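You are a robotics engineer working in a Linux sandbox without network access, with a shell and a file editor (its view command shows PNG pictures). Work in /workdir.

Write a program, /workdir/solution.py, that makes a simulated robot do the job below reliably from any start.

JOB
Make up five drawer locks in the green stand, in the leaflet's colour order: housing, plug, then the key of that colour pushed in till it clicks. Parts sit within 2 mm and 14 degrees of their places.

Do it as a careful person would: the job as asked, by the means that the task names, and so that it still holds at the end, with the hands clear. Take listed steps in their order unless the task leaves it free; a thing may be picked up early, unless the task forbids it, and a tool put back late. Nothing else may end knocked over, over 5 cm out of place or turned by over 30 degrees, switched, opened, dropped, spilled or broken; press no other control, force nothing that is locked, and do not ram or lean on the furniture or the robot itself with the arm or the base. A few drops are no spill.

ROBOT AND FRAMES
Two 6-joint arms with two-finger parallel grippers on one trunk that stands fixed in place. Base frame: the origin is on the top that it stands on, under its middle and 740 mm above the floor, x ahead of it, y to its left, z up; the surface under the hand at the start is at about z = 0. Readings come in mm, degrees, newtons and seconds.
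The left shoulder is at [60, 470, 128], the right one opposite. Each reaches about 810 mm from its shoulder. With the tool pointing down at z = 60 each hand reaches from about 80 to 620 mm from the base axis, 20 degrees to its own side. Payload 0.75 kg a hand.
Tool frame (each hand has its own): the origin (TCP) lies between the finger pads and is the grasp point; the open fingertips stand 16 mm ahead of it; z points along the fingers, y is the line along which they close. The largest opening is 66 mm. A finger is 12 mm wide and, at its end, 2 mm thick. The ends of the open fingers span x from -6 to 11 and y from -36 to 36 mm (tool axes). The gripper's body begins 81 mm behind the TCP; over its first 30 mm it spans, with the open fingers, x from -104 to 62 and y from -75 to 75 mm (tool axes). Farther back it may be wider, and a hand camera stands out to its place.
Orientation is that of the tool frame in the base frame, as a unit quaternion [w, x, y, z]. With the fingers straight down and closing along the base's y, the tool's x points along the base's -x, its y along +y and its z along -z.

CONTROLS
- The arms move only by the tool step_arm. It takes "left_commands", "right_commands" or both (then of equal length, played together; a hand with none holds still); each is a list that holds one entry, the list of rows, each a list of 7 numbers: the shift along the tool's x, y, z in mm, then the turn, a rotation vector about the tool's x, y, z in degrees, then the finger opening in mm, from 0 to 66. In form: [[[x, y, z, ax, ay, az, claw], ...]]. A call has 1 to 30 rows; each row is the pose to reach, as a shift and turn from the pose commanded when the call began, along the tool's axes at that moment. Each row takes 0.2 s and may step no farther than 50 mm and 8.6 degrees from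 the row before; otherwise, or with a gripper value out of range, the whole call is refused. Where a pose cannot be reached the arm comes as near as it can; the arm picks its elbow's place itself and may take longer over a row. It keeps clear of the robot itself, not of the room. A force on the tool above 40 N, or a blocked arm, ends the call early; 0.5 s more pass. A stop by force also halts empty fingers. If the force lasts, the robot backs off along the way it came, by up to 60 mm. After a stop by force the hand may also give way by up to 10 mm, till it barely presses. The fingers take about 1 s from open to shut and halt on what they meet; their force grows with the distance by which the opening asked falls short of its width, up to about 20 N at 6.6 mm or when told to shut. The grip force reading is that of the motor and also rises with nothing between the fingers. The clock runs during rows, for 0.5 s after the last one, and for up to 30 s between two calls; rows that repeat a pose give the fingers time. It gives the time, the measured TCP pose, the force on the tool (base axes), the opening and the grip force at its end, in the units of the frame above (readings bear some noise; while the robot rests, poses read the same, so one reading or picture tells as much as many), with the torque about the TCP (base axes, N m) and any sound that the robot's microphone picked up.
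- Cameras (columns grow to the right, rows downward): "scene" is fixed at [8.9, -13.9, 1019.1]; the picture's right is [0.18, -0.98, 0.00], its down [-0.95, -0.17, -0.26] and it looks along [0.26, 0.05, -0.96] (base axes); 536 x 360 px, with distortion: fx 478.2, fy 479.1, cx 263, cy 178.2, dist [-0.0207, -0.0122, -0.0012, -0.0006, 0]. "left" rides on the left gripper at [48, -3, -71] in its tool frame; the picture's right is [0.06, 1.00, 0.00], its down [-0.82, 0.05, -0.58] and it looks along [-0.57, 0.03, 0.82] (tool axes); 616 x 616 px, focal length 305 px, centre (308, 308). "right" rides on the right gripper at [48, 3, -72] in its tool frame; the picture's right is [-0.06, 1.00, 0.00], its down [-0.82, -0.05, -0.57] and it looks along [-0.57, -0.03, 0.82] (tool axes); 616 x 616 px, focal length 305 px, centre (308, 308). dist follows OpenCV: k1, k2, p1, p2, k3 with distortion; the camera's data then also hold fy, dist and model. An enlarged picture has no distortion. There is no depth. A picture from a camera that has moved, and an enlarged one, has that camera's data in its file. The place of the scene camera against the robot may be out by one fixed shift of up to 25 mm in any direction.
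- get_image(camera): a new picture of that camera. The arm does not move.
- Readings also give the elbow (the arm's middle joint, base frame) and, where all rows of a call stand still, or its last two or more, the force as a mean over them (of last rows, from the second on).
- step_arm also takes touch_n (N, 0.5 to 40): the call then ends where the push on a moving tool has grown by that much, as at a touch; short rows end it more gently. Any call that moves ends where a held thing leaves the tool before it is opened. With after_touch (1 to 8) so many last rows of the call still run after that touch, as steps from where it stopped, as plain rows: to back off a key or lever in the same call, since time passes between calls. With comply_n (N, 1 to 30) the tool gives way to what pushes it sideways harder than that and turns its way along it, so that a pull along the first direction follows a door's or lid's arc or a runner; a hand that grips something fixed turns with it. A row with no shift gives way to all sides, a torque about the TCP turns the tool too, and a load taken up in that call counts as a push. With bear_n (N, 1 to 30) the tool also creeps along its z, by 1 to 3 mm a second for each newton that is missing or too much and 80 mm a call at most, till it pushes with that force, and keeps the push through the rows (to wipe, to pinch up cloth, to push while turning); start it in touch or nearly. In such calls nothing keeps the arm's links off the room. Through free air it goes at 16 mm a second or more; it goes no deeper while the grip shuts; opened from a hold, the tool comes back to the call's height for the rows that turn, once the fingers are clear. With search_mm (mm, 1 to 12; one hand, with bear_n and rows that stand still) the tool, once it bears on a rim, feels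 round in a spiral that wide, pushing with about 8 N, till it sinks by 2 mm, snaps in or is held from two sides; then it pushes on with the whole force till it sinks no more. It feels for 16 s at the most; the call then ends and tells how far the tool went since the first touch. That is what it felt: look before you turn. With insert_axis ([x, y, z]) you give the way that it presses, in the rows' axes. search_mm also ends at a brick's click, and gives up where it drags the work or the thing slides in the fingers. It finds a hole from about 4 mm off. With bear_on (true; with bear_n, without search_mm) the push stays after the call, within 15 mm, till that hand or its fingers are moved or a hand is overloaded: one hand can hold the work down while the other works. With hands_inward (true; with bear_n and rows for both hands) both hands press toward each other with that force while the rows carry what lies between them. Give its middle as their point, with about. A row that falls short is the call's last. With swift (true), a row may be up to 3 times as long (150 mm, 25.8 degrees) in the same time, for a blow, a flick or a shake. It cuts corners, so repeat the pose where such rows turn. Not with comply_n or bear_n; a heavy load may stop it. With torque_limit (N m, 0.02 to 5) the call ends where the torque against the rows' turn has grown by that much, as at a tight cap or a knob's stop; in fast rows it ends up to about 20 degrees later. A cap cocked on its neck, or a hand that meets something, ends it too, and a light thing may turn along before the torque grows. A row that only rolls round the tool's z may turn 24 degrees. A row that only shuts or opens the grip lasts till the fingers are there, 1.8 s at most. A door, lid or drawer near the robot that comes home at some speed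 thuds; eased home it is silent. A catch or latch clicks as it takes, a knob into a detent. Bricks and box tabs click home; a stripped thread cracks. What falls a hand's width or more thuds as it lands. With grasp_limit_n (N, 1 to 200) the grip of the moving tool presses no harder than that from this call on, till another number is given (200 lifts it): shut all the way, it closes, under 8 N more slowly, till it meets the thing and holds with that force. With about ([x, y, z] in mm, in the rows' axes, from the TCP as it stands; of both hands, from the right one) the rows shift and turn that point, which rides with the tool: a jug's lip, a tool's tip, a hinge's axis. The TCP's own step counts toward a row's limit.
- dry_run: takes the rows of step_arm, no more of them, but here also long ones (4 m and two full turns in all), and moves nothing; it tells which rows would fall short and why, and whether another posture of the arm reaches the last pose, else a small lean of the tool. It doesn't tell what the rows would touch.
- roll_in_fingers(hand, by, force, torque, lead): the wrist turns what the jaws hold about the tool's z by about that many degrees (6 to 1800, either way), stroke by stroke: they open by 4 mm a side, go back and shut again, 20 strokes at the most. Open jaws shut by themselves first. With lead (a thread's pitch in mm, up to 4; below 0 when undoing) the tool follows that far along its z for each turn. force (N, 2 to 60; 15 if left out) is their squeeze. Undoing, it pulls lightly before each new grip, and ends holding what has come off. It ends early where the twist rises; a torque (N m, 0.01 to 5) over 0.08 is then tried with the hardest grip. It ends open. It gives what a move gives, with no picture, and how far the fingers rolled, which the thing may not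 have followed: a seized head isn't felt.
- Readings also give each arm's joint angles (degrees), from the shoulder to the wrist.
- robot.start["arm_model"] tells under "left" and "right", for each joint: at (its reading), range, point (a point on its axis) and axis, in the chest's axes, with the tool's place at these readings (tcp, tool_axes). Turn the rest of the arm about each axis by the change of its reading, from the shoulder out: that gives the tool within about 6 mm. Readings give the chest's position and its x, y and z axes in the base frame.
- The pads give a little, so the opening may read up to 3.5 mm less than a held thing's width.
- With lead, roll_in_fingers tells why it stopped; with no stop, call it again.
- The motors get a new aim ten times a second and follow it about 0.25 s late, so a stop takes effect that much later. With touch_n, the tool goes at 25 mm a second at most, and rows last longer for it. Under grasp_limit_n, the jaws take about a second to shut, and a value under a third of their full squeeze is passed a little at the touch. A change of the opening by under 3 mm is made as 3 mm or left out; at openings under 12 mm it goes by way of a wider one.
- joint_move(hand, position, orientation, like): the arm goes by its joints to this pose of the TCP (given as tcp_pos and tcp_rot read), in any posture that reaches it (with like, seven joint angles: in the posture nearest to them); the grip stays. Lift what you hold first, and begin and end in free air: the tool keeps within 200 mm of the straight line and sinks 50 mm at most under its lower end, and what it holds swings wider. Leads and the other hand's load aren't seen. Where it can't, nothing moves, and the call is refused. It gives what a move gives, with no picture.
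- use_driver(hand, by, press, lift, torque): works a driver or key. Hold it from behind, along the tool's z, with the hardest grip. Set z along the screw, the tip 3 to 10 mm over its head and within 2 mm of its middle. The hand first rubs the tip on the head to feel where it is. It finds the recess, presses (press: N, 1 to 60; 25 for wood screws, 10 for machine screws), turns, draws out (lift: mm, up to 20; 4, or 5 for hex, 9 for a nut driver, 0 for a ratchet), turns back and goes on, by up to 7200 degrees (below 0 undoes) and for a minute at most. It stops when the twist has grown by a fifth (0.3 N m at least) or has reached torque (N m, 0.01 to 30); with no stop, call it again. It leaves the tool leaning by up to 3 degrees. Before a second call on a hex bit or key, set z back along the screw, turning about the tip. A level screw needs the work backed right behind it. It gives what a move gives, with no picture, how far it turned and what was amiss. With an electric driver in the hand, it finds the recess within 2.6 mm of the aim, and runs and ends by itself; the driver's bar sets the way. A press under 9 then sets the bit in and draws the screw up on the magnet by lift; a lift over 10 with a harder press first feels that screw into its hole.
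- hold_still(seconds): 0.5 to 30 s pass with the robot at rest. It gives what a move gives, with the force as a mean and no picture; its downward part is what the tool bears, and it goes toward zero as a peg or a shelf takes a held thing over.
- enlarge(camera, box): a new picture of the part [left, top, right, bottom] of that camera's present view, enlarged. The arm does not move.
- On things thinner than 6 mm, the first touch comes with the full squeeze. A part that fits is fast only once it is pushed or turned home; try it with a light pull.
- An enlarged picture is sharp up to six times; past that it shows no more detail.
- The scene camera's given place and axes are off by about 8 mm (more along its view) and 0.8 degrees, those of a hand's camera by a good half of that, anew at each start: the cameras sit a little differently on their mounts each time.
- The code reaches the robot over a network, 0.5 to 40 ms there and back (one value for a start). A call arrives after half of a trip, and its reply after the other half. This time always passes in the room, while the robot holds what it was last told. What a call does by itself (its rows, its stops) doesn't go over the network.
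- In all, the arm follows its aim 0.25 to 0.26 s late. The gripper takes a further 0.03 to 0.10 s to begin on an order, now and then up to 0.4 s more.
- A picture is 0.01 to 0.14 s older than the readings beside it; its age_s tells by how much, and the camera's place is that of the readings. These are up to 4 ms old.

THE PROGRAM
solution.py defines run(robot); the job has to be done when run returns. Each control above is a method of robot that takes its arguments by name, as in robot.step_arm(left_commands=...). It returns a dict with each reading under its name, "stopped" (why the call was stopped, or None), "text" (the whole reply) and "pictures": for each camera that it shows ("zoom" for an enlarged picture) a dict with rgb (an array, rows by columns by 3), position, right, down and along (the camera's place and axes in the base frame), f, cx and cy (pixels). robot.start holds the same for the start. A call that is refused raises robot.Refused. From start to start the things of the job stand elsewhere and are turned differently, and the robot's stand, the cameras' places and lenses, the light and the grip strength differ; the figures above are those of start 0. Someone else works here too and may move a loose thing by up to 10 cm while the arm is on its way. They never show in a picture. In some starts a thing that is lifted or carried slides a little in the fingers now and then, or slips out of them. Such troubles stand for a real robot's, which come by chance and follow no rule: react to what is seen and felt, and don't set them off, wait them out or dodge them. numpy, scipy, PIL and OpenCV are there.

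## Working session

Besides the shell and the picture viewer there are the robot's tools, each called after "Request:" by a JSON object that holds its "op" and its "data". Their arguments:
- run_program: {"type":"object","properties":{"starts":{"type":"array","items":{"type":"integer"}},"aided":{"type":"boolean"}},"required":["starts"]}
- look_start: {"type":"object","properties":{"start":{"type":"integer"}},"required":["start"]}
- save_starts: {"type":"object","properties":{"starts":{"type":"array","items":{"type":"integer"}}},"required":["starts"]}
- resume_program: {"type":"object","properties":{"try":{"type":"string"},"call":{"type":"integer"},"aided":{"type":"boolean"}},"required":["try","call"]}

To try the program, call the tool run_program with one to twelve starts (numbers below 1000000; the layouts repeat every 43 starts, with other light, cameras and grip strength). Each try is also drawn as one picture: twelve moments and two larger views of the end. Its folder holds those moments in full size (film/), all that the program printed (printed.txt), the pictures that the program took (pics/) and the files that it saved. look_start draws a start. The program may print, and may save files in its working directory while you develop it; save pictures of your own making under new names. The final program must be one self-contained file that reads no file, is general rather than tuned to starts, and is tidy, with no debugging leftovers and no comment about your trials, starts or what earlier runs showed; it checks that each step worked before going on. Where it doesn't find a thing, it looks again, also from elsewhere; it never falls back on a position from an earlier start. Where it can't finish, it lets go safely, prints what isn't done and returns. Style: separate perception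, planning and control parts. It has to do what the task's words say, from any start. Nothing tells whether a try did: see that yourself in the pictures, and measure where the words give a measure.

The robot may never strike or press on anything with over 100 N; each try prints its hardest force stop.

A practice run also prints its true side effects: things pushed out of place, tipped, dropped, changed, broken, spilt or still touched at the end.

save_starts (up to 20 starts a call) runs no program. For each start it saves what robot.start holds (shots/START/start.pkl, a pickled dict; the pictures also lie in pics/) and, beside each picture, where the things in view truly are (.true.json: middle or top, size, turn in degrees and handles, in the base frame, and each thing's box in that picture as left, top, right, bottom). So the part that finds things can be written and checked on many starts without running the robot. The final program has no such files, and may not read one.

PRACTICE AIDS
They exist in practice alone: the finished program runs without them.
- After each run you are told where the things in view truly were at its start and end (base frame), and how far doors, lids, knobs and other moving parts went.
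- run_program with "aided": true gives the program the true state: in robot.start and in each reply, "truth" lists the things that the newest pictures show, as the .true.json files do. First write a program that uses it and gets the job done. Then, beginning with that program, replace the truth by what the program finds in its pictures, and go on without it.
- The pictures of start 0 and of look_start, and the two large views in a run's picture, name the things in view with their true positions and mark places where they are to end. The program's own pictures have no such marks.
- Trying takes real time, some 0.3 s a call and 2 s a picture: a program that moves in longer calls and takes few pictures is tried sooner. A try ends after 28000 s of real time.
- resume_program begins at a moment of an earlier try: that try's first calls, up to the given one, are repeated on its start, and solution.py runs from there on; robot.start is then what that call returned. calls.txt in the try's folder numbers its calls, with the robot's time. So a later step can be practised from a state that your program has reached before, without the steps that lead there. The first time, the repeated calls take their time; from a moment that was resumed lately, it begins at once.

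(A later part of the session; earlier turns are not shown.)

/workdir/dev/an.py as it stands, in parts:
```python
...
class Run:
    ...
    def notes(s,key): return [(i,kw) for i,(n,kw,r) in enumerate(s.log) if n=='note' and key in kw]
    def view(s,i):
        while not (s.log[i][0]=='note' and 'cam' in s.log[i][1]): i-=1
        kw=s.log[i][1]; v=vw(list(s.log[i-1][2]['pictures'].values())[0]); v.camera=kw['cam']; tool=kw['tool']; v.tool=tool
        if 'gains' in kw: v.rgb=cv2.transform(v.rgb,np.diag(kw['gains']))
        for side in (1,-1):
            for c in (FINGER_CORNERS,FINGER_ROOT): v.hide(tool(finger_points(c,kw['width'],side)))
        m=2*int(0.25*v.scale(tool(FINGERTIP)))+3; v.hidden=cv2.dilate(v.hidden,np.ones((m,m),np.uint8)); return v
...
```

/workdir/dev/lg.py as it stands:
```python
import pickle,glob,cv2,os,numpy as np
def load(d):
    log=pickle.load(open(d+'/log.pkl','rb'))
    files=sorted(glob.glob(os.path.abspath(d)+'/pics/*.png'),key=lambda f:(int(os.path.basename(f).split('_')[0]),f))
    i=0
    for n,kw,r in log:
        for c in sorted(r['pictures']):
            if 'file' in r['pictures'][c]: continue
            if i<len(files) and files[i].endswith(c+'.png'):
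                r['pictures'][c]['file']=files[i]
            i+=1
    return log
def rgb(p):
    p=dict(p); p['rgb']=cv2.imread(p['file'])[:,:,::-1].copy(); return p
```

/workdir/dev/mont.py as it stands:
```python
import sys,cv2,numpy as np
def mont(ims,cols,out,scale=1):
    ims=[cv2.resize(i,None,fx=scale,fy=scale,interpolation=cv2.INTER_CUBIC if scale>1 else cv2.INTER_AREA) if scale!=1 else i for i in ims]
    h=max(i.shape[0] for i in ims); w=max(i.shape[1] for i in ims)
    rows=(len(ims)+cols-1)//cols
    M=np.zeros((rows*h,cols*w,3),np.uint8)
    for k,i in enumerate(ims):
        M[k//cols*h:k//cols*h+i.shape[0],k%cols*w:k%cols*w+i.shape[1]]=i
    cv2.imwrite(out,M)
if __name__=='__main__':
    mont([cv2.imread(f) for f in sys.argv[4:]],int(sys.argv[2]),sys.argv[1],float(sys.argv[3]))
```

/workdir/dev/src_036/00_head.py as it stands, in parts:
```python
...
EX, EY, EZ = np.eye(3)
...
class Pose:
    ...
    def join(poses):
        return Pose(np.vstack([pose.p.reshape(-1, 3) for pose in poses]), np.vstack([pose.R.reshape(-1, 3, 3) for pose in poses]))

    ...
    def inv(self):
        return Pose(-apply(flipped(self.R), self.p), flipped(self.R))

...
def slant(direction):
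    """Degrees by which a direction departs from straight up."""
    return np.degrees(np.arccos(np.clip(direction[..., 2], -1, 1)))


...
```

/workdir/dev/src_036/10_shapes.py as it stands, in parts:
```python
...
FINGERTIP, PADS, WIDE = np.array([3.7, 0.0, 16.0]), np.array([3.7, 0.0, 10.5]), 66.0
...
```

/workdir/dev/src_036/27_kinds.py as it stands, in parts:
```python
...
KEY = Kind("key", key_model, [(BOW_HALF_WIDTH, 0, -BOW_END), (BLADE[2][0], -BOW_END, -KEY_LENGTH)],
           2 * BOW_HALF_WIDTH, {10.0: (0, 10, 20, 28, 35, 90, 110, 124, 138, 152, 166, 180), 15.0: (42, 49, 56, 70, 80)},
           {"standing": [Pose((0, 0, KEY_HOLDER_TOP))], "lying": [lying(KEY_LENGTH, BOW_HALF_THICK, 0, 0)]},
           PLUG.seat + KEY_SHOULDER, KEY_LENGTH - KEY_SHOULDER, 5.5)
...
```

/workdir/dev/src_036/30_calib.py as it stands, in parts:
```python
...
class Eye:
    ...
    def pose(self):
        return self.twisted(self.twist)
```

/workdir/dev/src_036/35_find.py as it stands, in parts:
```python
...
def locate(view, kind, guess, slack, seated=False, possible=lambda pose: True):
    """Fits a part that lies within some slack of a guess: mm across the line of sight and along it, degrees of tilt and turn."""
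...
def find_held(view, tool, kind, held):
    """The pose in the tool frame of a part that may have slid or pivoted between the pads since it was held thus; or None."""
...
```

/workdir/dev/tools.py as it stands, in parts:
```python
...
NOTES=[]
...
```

```bash
cd /workdir && export OMP_NUM_THREADS=1 OPENBLAS_NUM_THREADS=1 && cat > dev/t54.py <<'EOF'
from an import *
import glob
for d in sorted(glob.glob(sys.argv[1] if len(sys.argv)>1 else 'runs/03[1236]_start*')):
    R=Run(d); out=None; w=None; last=None
    for i,(n,kw,r) in enumerate(R.log):
        if n!='note':
            if out is not None and n=='step_arm':
                T=[t for t in r.get('truth',[]) if t['name'].endswith('key') and np.linalg.norm(np.array(t['centre'])-last['part'].p)<45]
                if len(out)>1 and out[-1].startswith('g'): out.append('shut F%s'%r[last['side']+'_contact_force'][2])
                elif T and any(o.startswith('shut') for o in out): out.append('z%.0f t%d'%(T[0]['centre'][2],T[0]['tilt']))
            continue
        if 'pick' in kw: last=kw
        if 'second' in kw:
            if last['kind']=='key' and slant(last['part'].R[:,2])>30:
                out=['%s %d lean%.0f dz%.1f|'%(d[5:],i,slant(-last['pick'].R[:,2]),kw['shift'][2])]
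        if out is None: continue
        if 'creep' in kw: out.append('%.1f/%.1fN'%(kw['creep'][2],kw['force'][2]))
        if 'grasp' in kw: out.append('g%.1f'%kw['grasp'][2])
        if 'held' in kw: print(' '.join(out)); out=None
EOF
python3 dev/t54.py 2>&1 | cut -c1-400
```

```text
031_start14 1839 lean28 dz0.9| 4.5/2.9N 0.0/8.4N g2.5 shut F1.5 z23 t89
031_start14 1891 lean43 dz-0.1| 8.4/2.3N 5.0/2.2N 0.0/2.3N g0.3 shut F0.2 z26 t90
032_start29 1592 lean32 dz1.5| 7.6/2.4N 4.0/2.6N -0.2/3.1N g1.6 shut F0.0 z30 t90
032_start29 1715 lean1 dz-0.5| 9.4/1.5N 5.1/2.8N 1.1/3.2N -0.6/3.2N g-0.4 shut F1.1 z27 t90
032_start29 1772 lean42 dz2.5| 3.8/2.1N -0.9/2.2N g-0.7 shut F-0.2 z28 t90
032_start32 1356 lean43 dz-1.3| 12.1/2.4N 7.8/2.5N 3.3/2.2N 1.5/6.9N 1.2/14.0N g1.9 shut F0.2 z31 t90
033_start47 1378 lean32 dz1.1| 9.3/3.0N 3.1/2.0N -0.0/2.3N g2.7 shut F-0.2
033_start47 1517 lean49 dz-1.0| 8.7/0.7N 4.6/2.3N 0.3/6.2N g0.7 shut F-0.4 z31 t90
033_start56 1572 lean44 dz-3.2| 10.2/1.7N 6.0/2.8N 1.9/2.5N 1.4/6.0N 1.5/3.2N 1.2/5.5N 1.1/6.9N 1.0/12.2N g1.5 shut F-0.1 z28 t90
033_start56 1977 lean49 dz-4.2| 4.4/2.3N -0.9/3.3N g-0.8 shut F0.5 z28 t90
036_start439 1626 lean20 dz0.4| 6.8/2.1N 1.8/1.6N -1.0/2.0N g-0.9 shut F0.7 z27 t90
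036_start439 1684 lean42 dz-0.9| 10.3/3.0N 5.3/2.8N 0.7/3.1N 0.5/11.5N g0.9 shut F0.7 z28 t90
036_start440 2098 lean4 dz-3.0| 12.0/2.2N 6.7/0.4N 2.8/2.1N 0.2/7.2N g0.6 shut F-0.5 z27 t90
036_start440 2148 lean43 dz1.7| 8.8/1.6N 4.0/2.5N 0.4/5.6N g0.8 shut F-0.2 z30 t90
036_start440 2437 lean23 dz-1.2| 11.7/2.0N 7.9/2.8N 3.7/2.3N -0.3/2.3N g-0.1 shut F0.2 z23 t90
036_start440 2688 lean3 dz4.0| 4.8/2.1N -1.1/1.8N g-0.7 shut F-0.8 z29 t80
036_start440 2742 lean43 dz1.1| 9.7/1.7N 4.4/2.8N 0.9/4.1N 0.7/11.6N g1.0 shut F-0.3 z30 t90
036_start441 1602 lean43 dz0.9| 6.2/1.4N 2.5/1.2N 0.3/1.4N g0.4 shut F1.5
```

```bash
cd /workdir && export OMP_NUM_THREADS=1 OPENBLAS_NUM_THREADS=1 && cat > dev/t55.py <<'EOF'
from an import *
R=Run(sys.argv[1]); lo,hi=int(sys.argv[2]),int(sys.argv[3]); call=0
for i,(n,kw,r) in enumerate(R.log):
    if n not in('note','start'): call+=1
    if not lo<=i<=hi: continue
    if n=='step_arm':
        s=[k for k in kw if 'commands' in k][0].split('_')[0]
        T=[t for t in r.get('truth',[]) if t['name']==sys.argv[4]]
        print(i,'c%d'%call,r[s+'_tcp_pos'],'F',r[s+'_contact_force'],'w',r[s+'_grip_width'],[(t['centre'],t['tilt']) for t in T][:1],r.get('heard') or '')
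    if n=='note' and ('peck' in kw or 'driven' in kw or 'held' in kw): print(i,'   ',[k for k in kw][0], np.round(kw.get('depth',0),1))
EOF
python3 dev/t55.py 036_start440 2195 2336 'yellow key' 2>&1 | cut -c1-150
```

```text
2196 c876 [320.9, -45.1, 109.6] F [0.0, -1.1, 7.4] w 23.5 [([314.0, -30.0, 79.0], 7)] 
2198 c877 [321.0, -45.0, 109.5] F [-2.4, -1.7, 10.2] w 23.5 [([315.0, -30.0, 79.0], 7)] 
2200     peck 0.7
2201 c878 [320.6, -45.7, 127.0] F [0.1, 1.8, -3.9] w 23.5 [([314.0, -30.0, 95.0], 7)] 
2202 c879 [319.1, -46.9, 125.5] F [3.6, 3.5, -2.2] w 23.5 [([312.0, -32.0, 94.0], 7)] 
2203 c880 [320.6, -46.7, 119.9] F [-1.1, -0.7, 1.4] w 23.5 [([314.0, -32.0, 89.0], 7)] 
2205 c881 [320.7, -45.9, 116.1] F [1.3, 1.9, 1.5] w 23.5 [([314.0, -31.0, 85.0], 7)] 
2209     held 0
2211 c883 [323.9, -46.6, 115.7] F [-0.8, 0.6, 2.1] w 23.5 [([315.0, -28.0, 87.0], 14)] 
2213 c884 [324.3, -46.5, 114.7] F [0.8, 0.6, 1.8] w 23.5 [([315.0, -28.0, 85.0], 15)] 
2215 c885 [323.5, -46.1, 112.2] F [0.2, 1.4, 3.3] w 23.5 [([314.0, -28.0, 83.0], 15)] 
2217 c886 [325.2, -46.5, 110.5] F [1.1, 0.9, 2.1] w 23.5 [([316.0, -28.0, 81.0], 15)] 
2219 c887 [324.6, -46.3, 107.9] F [0.8, 1.0, 3.5] w 23.5 [([315.0, -28.0, 79.0], 15)] 
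2221 c888 [324.1, -46.4, 105.9] F [0.7, 0.6, 2.7] w 23.5 [([315.0, -28.0, 77.0], 15)] 
2223 c889 [324.9, -46.3, 104.5] F [1.6, 0.2, 1.4] w 23.5 [([316.0, -28.0, 76.0], 15)] 
2225 c890 [324.5, -46.5, 102.7] F [-0.5, 0.3, 4.2] w 23.5 [([315.0, -28.0, 74.0], 15)] 
2227 c891 [324.5, -46.5, 102.6] F [-1.2, -2.1, 6.9] w 23.5 [([315.0, -28.0, 74.0], 15)] 
2229 c892 [325.3, -47.4, 102.7] F [-2.4, -0.5, 7.2] w 23.5 [([315.0, -29.0, 74.0], 16)] 
2231 c893 [325.6, -46.3, 102.3] F [-0.2, 0.1, 5.0] w 23.5 [([316.0, -28.0, 74.0], 17)] 
2233 c894 [325.7, -46.2, 102.4] F [1.3, -0.7, 7.6] w 23.5 [([316.0, -28.0, 74.0], 17)] 
2235 c895 [323.1, -47.6, 102.8] F [6.2, 4.3, -0.8] w 23.5 [([314.0, -29.0, 74.0], 17)] 
2237 c896 [322.8, -46.8, 103.6] F [0.4, 0.3, 1.1] w 23.5 [([314.0, -28.0, 75.0], 17)] 
2239 c897 [323.2, -46.1, 103.2] F [0.5, 0.8, 2.6] w 23.5 [([314.0, -27.0, 75.0], 18)] 
2241 c898 [322.9, -46.3, 102.2] F [-0.2, -1.4, 5.5] w 23.5 [([313.0, -27.0, 74.0], 18)] 
2243 c899 [322.8, -46.1, 102.1] F [-0.8, -0.8, 6.6] w 23.5 [([313.0, -27.0, 74.0], 18)] 
2245     peck 5.9
2246 c900 [323.7, -44.7, 98.4] F [0.0, -1.5, 7.6] w 23.5 [([314.0, -25.0, 71.0], 20)] 
2248 c901 [324.4, -44.2, 98.0] F [-1.1, -1.9, 9.3] w 23.5 [([315.0, -25.0, 70.0], 21)] 
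2250 c902 [325.2, -43.2, 97.6] F [-0.4, -1.9, 7.9] w 23.5 [([316.0, -23.0, 70.0], 21)] 
2252 c903 [326.3, -42.5, 97.2] F [-1.3, -3.8, 9.7] w 23.5 [([316.0, -22.0, 70.0], 22)] 
2254 c904 [326.9, -42.1, 96.7] F [-0.7, -3.5, 8.6] w 23.5 [([317.0, -21.0, 70.0], 23)] 
2256 c905 [327.3, -41.7, 96.5] F [-0.6, -3.9, 7.7] w 23.5 [([317.0, -21.0, 70.0], 23)] 
2258 c906 [327.9, -41.3, 96.2] F [-0.9, -3.5, 8.0] w 23.5 [([318.0, -20.0, 70.0], 24)] 
2260 c907 [328.3, -41.0, 95.9] F [0.5, -1.6, 7.6] w 23.5 [([318.0, -20.0, 70.0], 24)] 
2262 c908 [328.6, -40.3, 95.8] F [-0.2, -2.9, 7.9] w 23.5 [([318.0, -19.0, 70.0], 25)] 
2264 c909 [329.0, -40.1, 95.5] F [-0.3, -2.8, 8.2] w 23.5 [([318.0, -18.0, 70.0], 25)] 
2266 c910 [328.9, -39.8, 95.2] F [-0.6, -3.3, 8.5] w 23.5 [([318.0, -18.0, 70.0], 25)] 
2268 c911 [329.6, -39.0, 95.0] F [-0.9, -3.8, 8.5] w 23.5 [([319.0, -17.0, 69.0], 26)] 
2270 c912 [329.8, -38.7, 94.9] F [-0.1, -3.3, 7.2] w 23.5 [([319.0, -16.0, 69.0], 26)] 
2272 c913 [329.9, -38.7, 94.4] F [-1.2, -3.0, 6.8] w 23.5 [([319.0, -16.0, 69.0], 27)] 
2274 c914 [330.9, -37.3, 93.7] F [-0.6, -2.7, 9.7] w 23.5 [([320.0, -14.0, 69.0], 28)] 
2276 c915 [331.4, -36.2, 93.1] F [-1.7, -3.5, 11.4] w 23.5 [([320.0, -13.0, 69.0], 29)] 
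2278 c916 [332.3, -35.1, 92.5] F [-3.2, -7.2, 15.0] w 23.5 [([321.0, -12.0, 69.0], 29)] 
2280 c917 [333.0, -34.1, 92.0] F [-1.9, -7.0, 14.6] w 23.5 [([321.0, -11.0, 69.0], 28)] 
2282 c918 [334.9, -33.7, 90.1] F [-2.5, -7.8, 17.2] w 23.5 [([322.0, -10.0, 68.0], 31)] 
2284 c919 [336.3, -33.4, 88.8] F [0.2, -4.2, 11.6] w 23.5 [([323.0, -9.0, 68.0], 32)] 
2286 c920 [336.5, -32.6, 88.4] F [-0.3, -3.8, 12.6] w 23.5 [([323.0, -8.0, 68.0], 33)] 
2288 c921 [336.8, -32.0, 87.9] F [-0.6, -4.9, 11.6] w 23.5 [([323.0, -8.0, 67.0], 34)] 
2290 c922 [336.9, -31.4, 87.2] F [-1.3, -3.7, 11.1] w 23.5 [([323.0, -7.0, 67.0], 35)] 
2292 c923 [337.6, -30.0, 87.3] F [-7.2, -10.3, 8.4] w 23.5 [([324.0, -5.0, 67.0], 34)] 
2294 c924 [338.6, -28.2, 88.3] F [-6.3, -10.6, 9.6] w 23.5 [([325.0, -4.0, 68.0], 32)] 
2296 c925 [339.6, -25.9, 89.0] F [-5.6, -9.5, 10.3] w 23.5 [([325.0, -3.0, 69.0], 29)] 
2298 c926 [340.1, -22.8, 90.3] F [-3.9, -6.5, 9.0] w 23.5 [([326.0, -1.0, 70.0], 25)] 
2300 c927 [340.5, -21.1, 90.4] F [-5.4, -6.5, 7.8] w 23.5 [([326.0, 1.0, 70.0], 22)] 
2302 c928 [341.5, -19.4, 90.7] F [-5.3, -5.3, 7.2] w 23.5 [([327.0, 2.0, 70.0], 20)] 
2304 c929 [341.9, -17.5, 91.0] F [-5.8, -5.5, 6.3] w 23.5 [([327.0, 3.0, 71.0], 18)] 
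2306 c930 [342.5, -16.4, 91.2] F [-4.3, -5.7, 3.8] w 23.5 [([328.0, 4.0, 71.0], 17)] 
2308 c931 [343.3, -14.7, 90.8] F [-5.8, -5.3, 8.0] w 23.5 [([328.0, 5.0, 71.0], 15)] 
2310 c932 [343.7, -12.9, 91.2] F [-6.0, -4.0, 5.6] w 23.5 [([329.0, 7.0, 71.0], 14)] 
2312 c933 [344.9, -11.5, 91.2] F [-5.4, -5.3, 7.0] w 23.5 [([330.0, 8.0, 71.0], 14)] 
2314 c934 [346.6, -9.8, 91.4] F [-4.6, -4.2, 4.1] w 23.5 [([332.0, 10.0, 71.0], 13)] 
2316 c935 [349.6, -9.1, 91.0] F [-4.7, -3.5, 4.9] w 23.5 [([335.0, 11.0, 71.0], 13)] 
2318 c936 [351.8, -7.7, 90.6] F [-4.4, -4.2, 4.6] w 23.5 [([337.0, 13.0, 71.0], 14)] 
2320 c937 [353.9, -6.6, 90.7] F [-4.9, -2.9, 3.1] w 23.5 [([339.0, 14.0, 71.0], 14)] 
2322 c938 [356.8, -6.3, 90.4] F [-3.2, -3.3, 2.9] w 23.5 [([342.0, 14.0, 71.0], 14)] 
2324 c939 [358.3, -5.6, 90.2] F [-4.7, -3.5, 2.2] w 23.5 [([344.0, 15.0, 71.0], 14)] 
2326     driven 0
2327 c940 [358.7, -5.4, 90.6] F [-2.7, -3.1, -0.8] w 23.5 [([344.0, 15.0, 71.0], 14)] 
2328 c941 [358.6, -5.3, 91.1] F [-1.0, -1.0, -0.6] w 33.5 [([352.0, 3.0, 3.0], 90)] 
2329 c942 [360.2, -5.1, 106.1] F [4.3, 3.2, -4.9] w 33.5 [([352.0, 3.0, 3.0], 90)] 
2330 c943 [360.2, -5.3, 134.4] F [4.1, 4.4, -4.5] w 33.5 [([352.0, 3.0, 3.0], 90)] 
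2335 c945 [359.8, -6.1, 148.3] F [0.5, -0.1, -4.6] w 33.5 [([352.0, 3.0, 3.0], 90)] 
2336 c946 [357.6, -6.5, 176.4] F [0.2, -0.4, -4.6] w 33.5 [([352.0, 3.0, 3.0], 90)] 
```

```bash
cd /workdir && export OMP_NUM_THREADS=1 OPENBLAS_NUM_THREADS=1 && cat dev/t41.py | head -60; cat > dev/t56.py <<'EOF'
from an import *
import glob
# in-hand lean of keys: estimate against truth
for d in sorted(glob.glob(sys.argv[1] if len(sys.argv)>1 else 'runs/03[12356]_start*')):
    R=Run(d); out=None; last=None; T=[]
    for i,(n,kw,r) in enumerate(R.log):
        if n!='note':
            if r.get('truth'): T=r['truth']
            continue
        if 'cam' in kw: tool=kw['tool']
        if 'second' in kw:
            if out and len(out)>1: print(' '.join(out))
            out=['%s %d'%(d[5:],i)]
        if 'held' in kw and kw['kind']=='key':
            h=kw['held']; a=np.degrees(np.arctan2(-h.R[0,2],-h.R[2,2])); W=tool*h
            t=[t for t in T if t['name'].endswith('key') and np.linalg.norm(np.array(t['centre'])-W(KEY.middle))<25]
            if abs(a)>38: out.append('[%d a%.0f s%.0f %.0f/%s]'%(i,a,100*kw['score'],slant(W.R[:,2]),t[0]['tilt'] if t else '?'))
    if out and len(out)>1: print(' '.join(out))
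EOF
python3 dev/t56.py 2>&1 | cut -c1-330
```

```text
from an import *
import tools
cases=[]
if not os.path.exists('dev/t41.pkl'):
  for d in sorted(glob.glob('runs/02[6-9]_start*')+glob.glob('runs/03[0-3]_start*')):
    try: R=Run(d)
    except Exception as e: continue
    n=0
    for i,kw in R.notes('held'):
        if kw['kind']!='key': continue
        lean=float(slant(-kw['held'].R[:,2])); n+=1
        if lean<25 and n%9: continue
        j=i
        while not (R.log[j][0]=='note' and 'cam' in R.log[j][1]): j-=1
        tool=R.log[j][1]['tool']; T=R.log[j-1][2].get('truth',[]); m=(tool*kw['held'])(KEY.middle)
        c=[(np.linalg.norm(m-t['centre']),k) for k,t in enumerate(T) if t['name'].endswith(' key')]
        if not c or min(c)[0]>20: continue
        v=R.view(i); cases.append((d[5:],i,v.__dict__,(kw['guess'].p,kw['guess'].R),T[min(c)[1]]['tilt'],lean))
        for a in ('camera','tool'): v.__dict__[a]=(v.__dict__[a].p,v.__dict__[a].R)
  pickle.dump(cases,open('dev/t41.pkl','wb'))
cases=pickle.load(open('dev/t41.pkl','rb'))
def mv(dd):
    v=View.__new__(View); v.__dict__.update(dd); v.camera=Pose(*dd['camera']); v.tool=Pose(*dd['tool']); v.forget(); return v
base=key_model
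def variant(cross,dense):
    def km(gap=1.0,seated=False):
        m=base(gap,seated)
        def model(eye):
            e=m(eye)
            if seated: return e
            x=np.sign(eye[0])*BLADE_HALF_THICK; y,z=BLADE[-1]; P=[e]
            if cross: P.append(strokes([(x,y,z),(x,-y,z)],cross*gap))
            if dense: P.append(strokes([(x,y,z),(0,0,-KEY_LENGTH),(x,-y,z)],dense*gap))
            return np.vstack(P)
        return model
    return km
if __name__=='__main__':
  res={}
  for name in sys.argv[1:]:
    KEY.model=variant(*map(float,name.split(','))); out=[]
    for d,i,dd,g,tilt,lean in cases:
        v=mv(dd); h=find_held(v,v.tool,KEY,Pose(*g))
        out.append((np.nan if h is None else float(slant((v.tool*h).R[:,2]))-tilt, NOTES[-1]['score']))
    out=np.array(out); res[name]=out; hi=np.array([c[5]>25 for c in cases])
    print(name,len(out),hi.sum(),'hi',np.nanpercentile(np.abs(out[hi,0]),[50,75,90]).round(1),(np.abs(out[hi,0])>3).sum(),'lo',np.nanpercentile(np.abs(out[~hi,0]),[50,75,90]).round(1),'score',np.percentile(out[:,1],[5,50]).round(2),flush=True)
  for k,c in enumerate(cases):
    if any(not abs(r[k,0])<3 for r in res.values()): print(c[0],c[1],round(c[5]),c[4],*['%5.1f/%.2f'%tuple(r[k]) for r in res.values()])
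031_start14 1839 [1855 a-120 s65 90/89] [1860 a-120 s67 90/88]
031_start14 1891 [1905 a47 s61 91/90] [1910 a48 s59 1/2] [1921 a48 s57 1/2]
031_start16 1117 [1133 a48 s63 1/1] [1138 a49 s68 0/2] [1151 a49 s68 1/1]
032_start16 1084 [1098 a54 s65 2/1] [1103 a55 s64 0/3] [1116 a55 s68 1/3]
032_start29 1592 [1612 a-141 s55 108/108]
032_start29 1715 [1733 a90 s56 90/90] [1738 a90 s64 90/89]
032_start29 1772 [1786 a58 s59 100/90] [1791 a51 s70 7/10] [1797 a50 s74 0/2] [1808 a50 s73 1/2]
032_start32 1356 [1374 a49 s62 92/90] [1380 a48 s61 1/3] [1393 a47 s62 2/4] [1416 a47 s69 2/2]
033_start47 1378 [1394 a156 s62 171/156]
033_start47 1517 [1533 a-41 s79 90/90] [1539 a-41 s83 0/0] [1552 a-41 s80 1/0]
033_start56 1572 [1602 a47 s54 92/90] [1607 a45 s58 1/1] [1612 a44 s65 0/0] [1631 a44 s64 1/1] [1660 a58 s62 14/14] [1691 a69 s58 10/1] [1724 a70 s60 1/12] [1763 a82 s59 12/1] [1786 a85 s64 4/12] [1805 a84 s64 2/14] [1818 a85 s65 2/13] [1847 a85 s63 2/16]
033_start56 1977 [1991 a-42 s72 91/91] [1997 a-42 s79 0/1] [2010 a-42 s79 2/3]
035_start56 1572 [1602 a47 s54 92/90] [1607 a45 s58 1/1] [1612 a44 s65 0/0] [1631 a44 s64 1/1] [1660 a58 s60 14/14] [1667 a59 s67 91/?]
035_start56 1700 [1718 a48 s64 92/?] [1723 a66 s55 18/14] [1729 a54 s56 80/?] [1734 a50 s53 3/14] [1739 a48 s58 1/14] [1766 a47 s54 2/14]
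036_start439 1626 [1646 a108 s62 89/90] [1651 a109 s58 90/91]
036_start439 1684 [1702 a-49 s74 90/90] [1707 a-49 s82 0/1] [1718 a-49 s78 3/3]
036_start440 2098 [2114 a-87 s61 91/90] [2119 a-87 s63 91/89]
036_start440 2148 [2162 a49 s67 91/90] [2167 a56 s57 7/1] [2173 a58 s58 3/8] [2186 a54 s53 5/11] [2209 a62 s59 7/7]
036_start440 2437 [2453 a-55 s61 78/77]
036_start440 2688 [2704 a-79 s51 82/80] [2709 a-79 s57 91/90]
036_start440 2742 [2760 a49 s70 91/90] [2765 a48 s60 1/1] [2776 a50 s56 3/1]
036_start441 1602 [1620 a82 s44 125/88] [1626 a49 s60 59/58] [1631 a53 s67 3/0] [1638 a49 s67 3/3] [1661 a50 s67 2/1] [1682 a49 s68 1/1]
```

```bash
cd /workdir && export OMP_NUM_THREADS=1 OPENBLAS_NUM_THREADS=1 && sed -n 1,201p dev/src/25_models.py | grep -n "def key_model" -A48; python3 dev/pv.py 036_start440 2162 2167 2173 2186 2209 2765
```

```text
149:def key_model(gap=1.0, seated=False):
150-    """Edges of a key; of one in a lock or in the holder, those of its bow alone."""
151-    angles, inner = np.radians([0, 30, 60, 90]), BOW_CORNER - BOW_ROUNDING
152-    half = np.vstack([[BOW_HALF_WIDTH - BOW_CORNER, -BOW_CORNER] + inner * np.c_[np.cos(angles), np.sin(angles)],
153-                      [(BOW_HALF_WIDTH - BOW_ROUNDING, -BOW_SIDE_END), (BOW_NECK, BOW_ROUNDING - BOW_END)]])
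154-    corners = np.array([(sx * (BOW_HALF_THICK - BOW_ROUNDING), sy * y, z) for y, z in half for sx in (1, -1) for sy in (1, -1)])
155-    solids = [((-BOW_HALF_THICK, -y, -z), (BOW_HALF_THICK, y, 0))
156-              for y, z in ((BOW_HALF_WIDTH, BOW_SIDE_END), (BOW_NECK + 1, BOW_END))]
157-    y, top, bottom = RING_SLOT
158-
159-    def model(eye):
160-        parts = [outline(corners, BOW_ROUNDING, eye, 0.6 * gap)]
161-        if abs(eye[0]) > 0.15 * np.linalg.norm(eye):
162-            x = np.sign(eye[0]) * BOW_HALF_THICK
163-            parts.append(strokes([(x, y, -top), (x, -y, -top), (x, -y, -bottom), (x, y, -bottom)], gap, closed=True))
164-        if not seated:
165-            blade = np.array([(np.sign(eye[0]) * BLADE_HALF_THICK, *corner) for corner in BLADE] + [(0, 0.1, -KEY_LENGTH)])
166-            parts += [in_sight(strokes(blade * [1, side, 1], 0.8 * gap), eye, solids) for side in (1, -1)]
167-        return np.vstack(parts)
168-
169-    return model
170-
171-
172-def board_model(height, gap=4.0):
173-    x, y = BOARD_HALF_LENGTH, BOARD_HALF_WIDTH
174-    parts = [rectangle(x, y, 0, gap), rectangle(x, y, -height, gap)]
175-    parts += [strokes([(sx * x, sy * y, 0), (sx * x, sy * y, -height)], gap) for sx in (1, -1) for sy in (1, -1)]
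176-    if height == BOARD_HEIGHTS[1]:
177-        parts += [placed(rectangle(*POCKET, 0, gap), Pose((k * POCKET_PITCH, 0, 0))) for k in range(-2, 3)]
178-    edges = np.vstack(parts)
179-    return lambda eye: in_sight(edges, eye, [((-x, -y, -height), (x, y, 0))])
180-
181-
182-def leaflet_model(gap=6.0):
183-    sheet = placed(rectangle(LEAFLET_HALF_WIDTH, LEAFLET_HEIGHT / 2, 0, gap, dark=-1), Pose(EY * LEAFLET_HEIGHT / 2))
184-    edges = np.vstack([sheet, placed(rectangle(*LEAFLET_BAR_HALF, 0, gap / 3, dark=1), LEAFLET_BAR)])
185-    return lambda eye: edges
186-
187-
188-def bench_model(locks, gap=1.5):
189-    """Edges of the stand with all that is home in it."""
190-    stand = stand_model(gap, [lock.index for lock in locks if not lock.parts])
191-    seated = [(kind.model(0.6 * gap, seated=True), lock.parts[kind], kind is list(lock.parts)[-1])
192-              for lock in locks for kind in lock.parts]
193-
194-    def model(eye):
195-        parts = [stand(eye)]
196-        for part, pose, topmost in seated:
197-            edges = part(pose.inv()(eye))
```

View /workdir/view/m1.png

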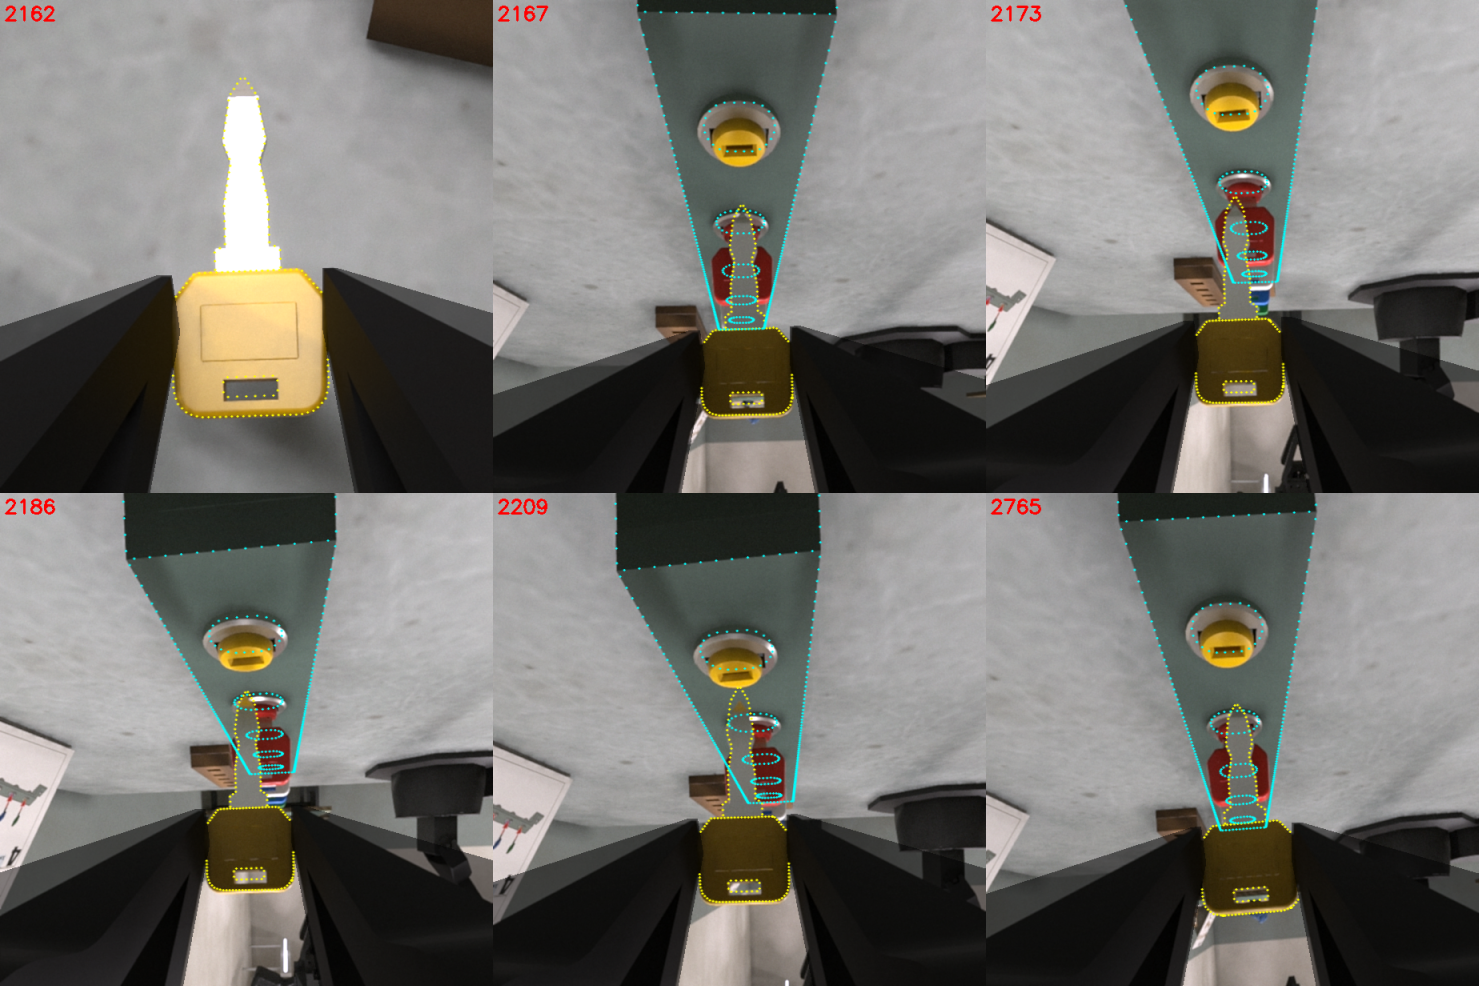

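```bash
cd /workdir && export OMP_NUM_THREADS=1 OPENBLAS_NUM_THREADS=1 && cat dev/tools.py | head -20; cat > dev/t57.py <<'EOF'
from an import *
import glob
def ang(h): return np.degrees(np.arctan2(-h.R[0,2],-h.R[2,2]))
seqs=[('031_start14',1905,1921),('031_start16',1133,1151),('032_start16',1098,1116),('032_start29',1786,1808),('032_start32',1374,1416),('033_start56',1602,1847),('035_start56',1718,1766),('036_start440',2162,2209),('036_start440',2760,2776),('036_start441',1620,1682)]
for d,lo,hi in seqs:
    R=Run(d); held=None; out=[d]
    for i,kw in R.notes('held'):
        if not lo<=i<=hi: continue
        v=R.view(i); tool=v.tool; held=held or kw['guess']
        j=i
        while not (R.log[j][0]=='note' and 'cam' in R.log[j][1]): j-=1
        T=[t for t in R.log[j-1][2].get('truth',[]) if t['name'].endswith('key') and np.linalg.norm(np.array(t['centre'])-(tool*kw['held'])(KEY.middle))<25]
        def centred(pose): return abs(tool.inv()(pose(EZ * pose.inv()(tool(PADS))[2]))[1]) < 1.3
        h=find_held(v,tool,KEY,held); n=NOTES[-1]; ev=(n['score']-.3)*n['count']
        same=locate(v,KEY,tool*held,(0.4,0.4,0.3,1.0),possible=centred); hs=tool.inv()*same.pose
        ratio=ev/max(same.evidence,1)
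        out.append('\n   %d free a%.0f t%.0f s%.0f | same a%.0f t%.0f s%.0f | ratio %.2f true %s'%(i,ang(h),slant((tool*h).R[:,2]),100*n['score'],ang(hs),slant(same.pose.R[:,2]),100*same.score,ratio,T[0]['tilt'] if T else '?'))
        held=h if ratio>float(sys.argv[1]) else hs
    print(' '.join(out),flush=True)
EOF
python3 dev/t57.py 1.25 2>&1 | cut -c1-330
```

```text
import sys,glob,json,os; sys.path.insert(0,'/workdir/dev')
import lg
from mont import mont
for _f in sorted(glob.glob('/workdir/dev/src/*.py')): exec(compile(open(_f).read(),_f,'exec'))
from scipy.optimize import least_squares
NOTES=[]
def note(**kw): NOTES.append(kw)
np.set_printoptions(suppress=True,precision=2,linewidth=170)
def vw(p): return View(lg.rgb(p))
def ldv(f):
    p=json.load(open(f[:-4]+'.json')); p['file']=f; return vw(p)
def draw(view,edges,im=None,col=(0,255,255),sc=1,gain=1.0):
    if im is None: im=cv2.resize(np.clip(view.rgb[:,:,::-1]*gain,0,255).astype(np.uint8),None,fx=sc,fy=sc,interpolation=cv2.INTER_CUBIC)
    if len(edges):
        uv=view.project(edges[:,:3])
        for p,ok in zip(uv,view.shows(uv)):
            if ok: cv2.circle(im,tuple(((p*sc-0.5)*16).astype(int)),14,col,-1,cv2.LINE_AA,4)
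    return im
def shape_fit(items,model,par,free,reaches,slack=None,verbose=True):
    """items: list of dict(views=[(view,extra)],pose); model(par,eye,extra)->(edges,keepmask). Joint fit of poses and shape."""
031_start14 
   1905 free a47 t91 s61 | same a47 t91 s60 | ratio 1.01 true 90 
   1910 free a46 t2 s59 | same a47 t1 s59 | ratio 1.02 true 2 
   1921 free a46 t2 s59 | same a46 t1 s58 | ratio 1.03 true 2
031_start16 
   1133 free a48 t1 s63 | same a40 t7 s41 | ratio 3.04 true 1 
   1138 free a49 t0 s68 | same a49 t1 s66 | ratio 1.04 true 2 
   1151 free a49 t1 s68 | same a49 t1 s68 | ratio 1.00 true 1
032_start16 
   1098 free a54 t2 s65 | same a54 t2 s60 | ratio 1.17 true 1 
   1103 free a55 t0 s64 | same a54 t1 s61 | ratio 1.11 true 3 
   1116 free a55 t1 s68 | same a54 t1 s67 | ratio 1.03 true 3
032_start29 
   1786 free a58 t100 s59 | same a49 t91 s60 | ratio 1.04 true 90 
   1791 free a50 t8 s70 | same a49 t9 s65 | ratio 1.16 true 10 
   1797 free a50 t0 s74 | same a50 t1 s71 | ratio 1.08 true 2 
   1808 free a50 t1 s73 | same a50 t1 s72 | ratio 1.01 true 2
032_start32 
   1374 free a49 t92 s62 | same a49 t93 s61 | ratio 1.05 true 90 
   1380 free a55 t6 s58 | same a49 t1 s53 | ratio 1.21 true 3 
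   1393 free a47 t2 s62 | same a49 t1 s57 | ratio 1.15 true 4 
   1416 free a47 t1 s69 | same a49 t1 s64 | ratio 1.14 true 2
033_start56 
   1602 free a47 t92 s54 | same a47 t92 s54 | ratio 1.01 true 90 
   1607 free a45 t1 s58 | same a47 t1 s54 | ratio 1.16 true 1 
   1612 free a44 t0 s65 | same a46 t2 s58 | ratio 1.21 true 0 
   1631 free a44 t1 s64 | same a46 t2 s59 | ratio 1.17 true 1 
   1660 free a58 t14 s62 | same a46 t1 s49 | ratio 1.67 true 14 
   1691 free a69 t10 s58 | same a58 t1 s50 | ratio 1.52 true 1 
   1724 free a70 t1 s60 | same a69 t1 s60 | ratio 1.01 true 12 
   1763 free a82 t12 s59 | same a69 t2 s52 | ratio 1.22 true 1 
   1786 free a75 t8 s66 | same a69 t14 s59 | ratio 1.15 true 12 
   1805 free a82 t3 s64 | same a69 t16 s60 | ratio 1.09 true 14 
   1818 free a67 t17 s62 | same a69 t15 s61 | ratio 1.02 true 13 
   1847 free a74 t13 s65 | same a69 t18 s59 | ratio 1.12 true 16
035_start56 
   1718 free a48 t92 s64 | same a48 t92 s63 | ratio 1.04 true ? 
   1723 free a49 t2 s54 | same a49 t1 s52 | ratio 1.08 true ? 
   1729 free a53 t78 s56 | same a49 t74 s53 | ratio 1.08 true ? 
   1734 free a65 t12 s55 | same a49 t5 s52 | ratio 1.19 true ? 
   1739 free a48 t1 s58 | same a48 t2 s54 | ratio 1.18 true ? 
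   1766 free a47 t2 s54 | same a48 t1 s53 | ratio 1.06 true ?
036_start440 
   2162 free a49 t91 s67 | same a49 t91 s67 | ratio 1.00 true 90 
   2167 free a56 t7 s58 | same a49 t1 s53 | ratio 1.26 true 1 
   2173 free a58 t3 s58 | same a56 t0 s52 | ratio 1.26 true 8 
   2186 free a68 t9 s54 | same a58 t1 s49 | ratio 1.28 true 11 
   2209 free a64 t10 s61 | same a67 t13 s58 | ratio 1.10 true 7
036_start440 
   2760 free a49 t91 s70 | same a48 t91 s69 | ratio 1.00 true 90 
   2765 free a48 t1 s60 | same a48 t1 s59 | ratio 1.01 true 1 
   2776 free a47 t1 s55 | same a48 t1 s52 | ratio 1.16 true 1
036_start441 
   1620 free a82 t125 s44 | same a47 t90 s6 | ratio 28.44 true 88 
   1626 free a49 t59 s60 | same a82 t92 s45 | ratio 1.96 true 58 
   1631 free a53 t3 s67 | same a49 t0 s63 | ratio 1.16 true 0 
   1638 free a49 t3 s67 | same a49 t2 s67 | ratio 0.99 true 3 
   1661 free a50 t2 s67 | same a50 t1 s67 | ratio 1.00 true 1 
   1682 free a49 t1 s68 | same a49 t1 s68 | ratio 1.01 true 1
```

```bash
cd /workdir && cat dev/t20.py; ls dev/*.py | tr '\n' ' '
```

```text
from tools import *
import pickle,time
class FA:
    def __init__(s,st,side):
        s.side=side; s.chain=Chain(st,side); s.pose=s.chain.tool; s.offset=np.zeros(6); s.berth=Solid(Pose(s.chain.points[0]*[1,1,0]),(0,0,88),106)
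        s.eye=Eye(s.chain.tool.inv()*View(st['pictures'][side]).camera)
def truth_all(s):
    T={}
    for k in (s,s+43):
        for f in glob.glob('shots/%d/pics/*.true.json'%k):
            d=json.load(open(f)); d=d if isinstance(d,list) else [v for v in d.values() if isinstance(v,list)][0]
            for t in d: T[t['name'],tuple(np.round(np.array(t.get('centre',t.get('middle')))/5))]=t
    return list(T.values())
ORDER=['green','blue','white','red','yellow']
def world_of(s,arms,flip=0):
    W=World([a.chain.points[0] for a in arms]); sx,sy=pickle.load(open('dev/stands.pkl','rb'))[s][0][:2]
    W.stand=upright(sx,sy,44,-90); W.locks=[Lock(k,c) for k,c in enumerate(ORDER)]
    for t in truth_all(s):
        n=t['name']; c=t['centre']
        if n=='leaflet': W.leaflet=upright(*c[:2],0,t['yaw'])*Pose((0,-96.5,0))*LEAFLET_LEAN
        elif 'holder' in n or 'board' in n: W.boards.append(upright(*c[:2],t['size'][2],t['yaw']))
        elif 'carton' not in n:
            kind=HOUSING if 'housing' in n else PLUG if 'plug' in n else KEY
            pose=upright(*c[:2],t['foot_top_z'][1],t['yaw']) if t['tilt']<20 else upright(*c[:2],0,t['yaw']+flip)*kind.rests['lying'][0]
            W.parts.append(Part(kind,pose,dict.fromkeys(COLOURS,0.))); W.parts[-1].colour=n.split('-')[0].split()[0]
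    if W.leaflet is None: W.leaflet=upright(520,-100,0,-90)*LEAFLET_LEAN
    return W
def sim(s,flip=0):
    st=pickle.load(open('shots/%d/start.pkl'%s,'rb')); arms=[FA(st,'left'),FA(st,'right')]; W=world_of(s,arms,flip); out=''
    for kind in KINDS:
        for lock in W.locks:
            c=[p for p in W.parts if p.kind is kind and (kind is HOUSING or p.colour==lock.colour)]
            out+=' '
            if c:
                part=max(c,key=lambda p:p.pose.p[1])
                for k in range(4):
                    P=Plan(W,arms,part,lock); cost,arm,tool=P.pick()
                    if not np.isfinite(cost): out+='XXX'; break
                    c2,goal,seat,held=P.place(arm,tool.inv()*part.pose)
                    out+='%s%s%d'%('' if part.standing else '_',arm.side[0],slant(-tool.R[:,2])+.5)+('(%d)'%cost if cost>75 and k==0 else '')
                    if seat: break
                    part.pose=goal; out+='>'
                W.parts.remove(part)
            else: out+='?'
            lock.parts[kind]=lock.seat(kind)
        out+=' |'
    return out
if __name__=='__main__':
    for s in eval(sys.argv[1]):
        t=time.time(); print(s,sim(s,int(sys.argv[2]) if len(sys.argv)>2 else 0),'%.0fs'%(time.time()-t),flush=True)
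dev/an.py dev/base0.py dev/build.py dev/c_finger.py dev/c_key.py dev/c_key2.py dev/c_kin.py dev/c_leaf.py dev/c_parts.py dev/c_stand.py dev/cam.py dev/ed.py dev/kin.py dev/lg.py dev/logwrap.py dev/mis.py dev/mkreplay.py dev/mont.py dev/pk.py dev/pv.py dev/regress.py dev/slip.py dev/slip2.py dev/slip3.py dev/st.py dev/t1.py dev/t10.py dev/t11.py dev/t12.py dev/t13.py dev/t14.py dev/t16.py dev/t17.py dev/t18.py dev/t19.py dev/t2.py dev/t20.py dev/t21.py dev/t22.py dev/t23.py dev/t24.py dev/t25.py dev/t26.py dev/t27.py dev/t28.py dev/t29.py dev/t3.py dev/t30.py dev/t31.py dev/t32.py dev/t33.py dev/t34.py dev/t35.py dev/t36.py dev/t37.py dev/t38.py dev/t39.py dev/t4.py dev/t40.py dev/t41.py dev/t42.py dev/t43.py dev/t44.py dev/t45.py dev/t46.py dev/t47.py dev/t5.py dev/t50.py dev/t51.py dev/t52.py dev/t53.py dev/t54.py dev/t55.py dev/t56.py dev/t57.py dev/t6.py dev/t7.py dev/t8.py dev/t9.py dev/tab.py dev/tidy1.py dev/tl.py dev/tools.py dev/x1.py dev/x2.py dev/x3.py dev/x4.py dev/x5.py dev/x6.py dev/x7.py dev/x8.py dev/xc.py dev/xh.py 
```

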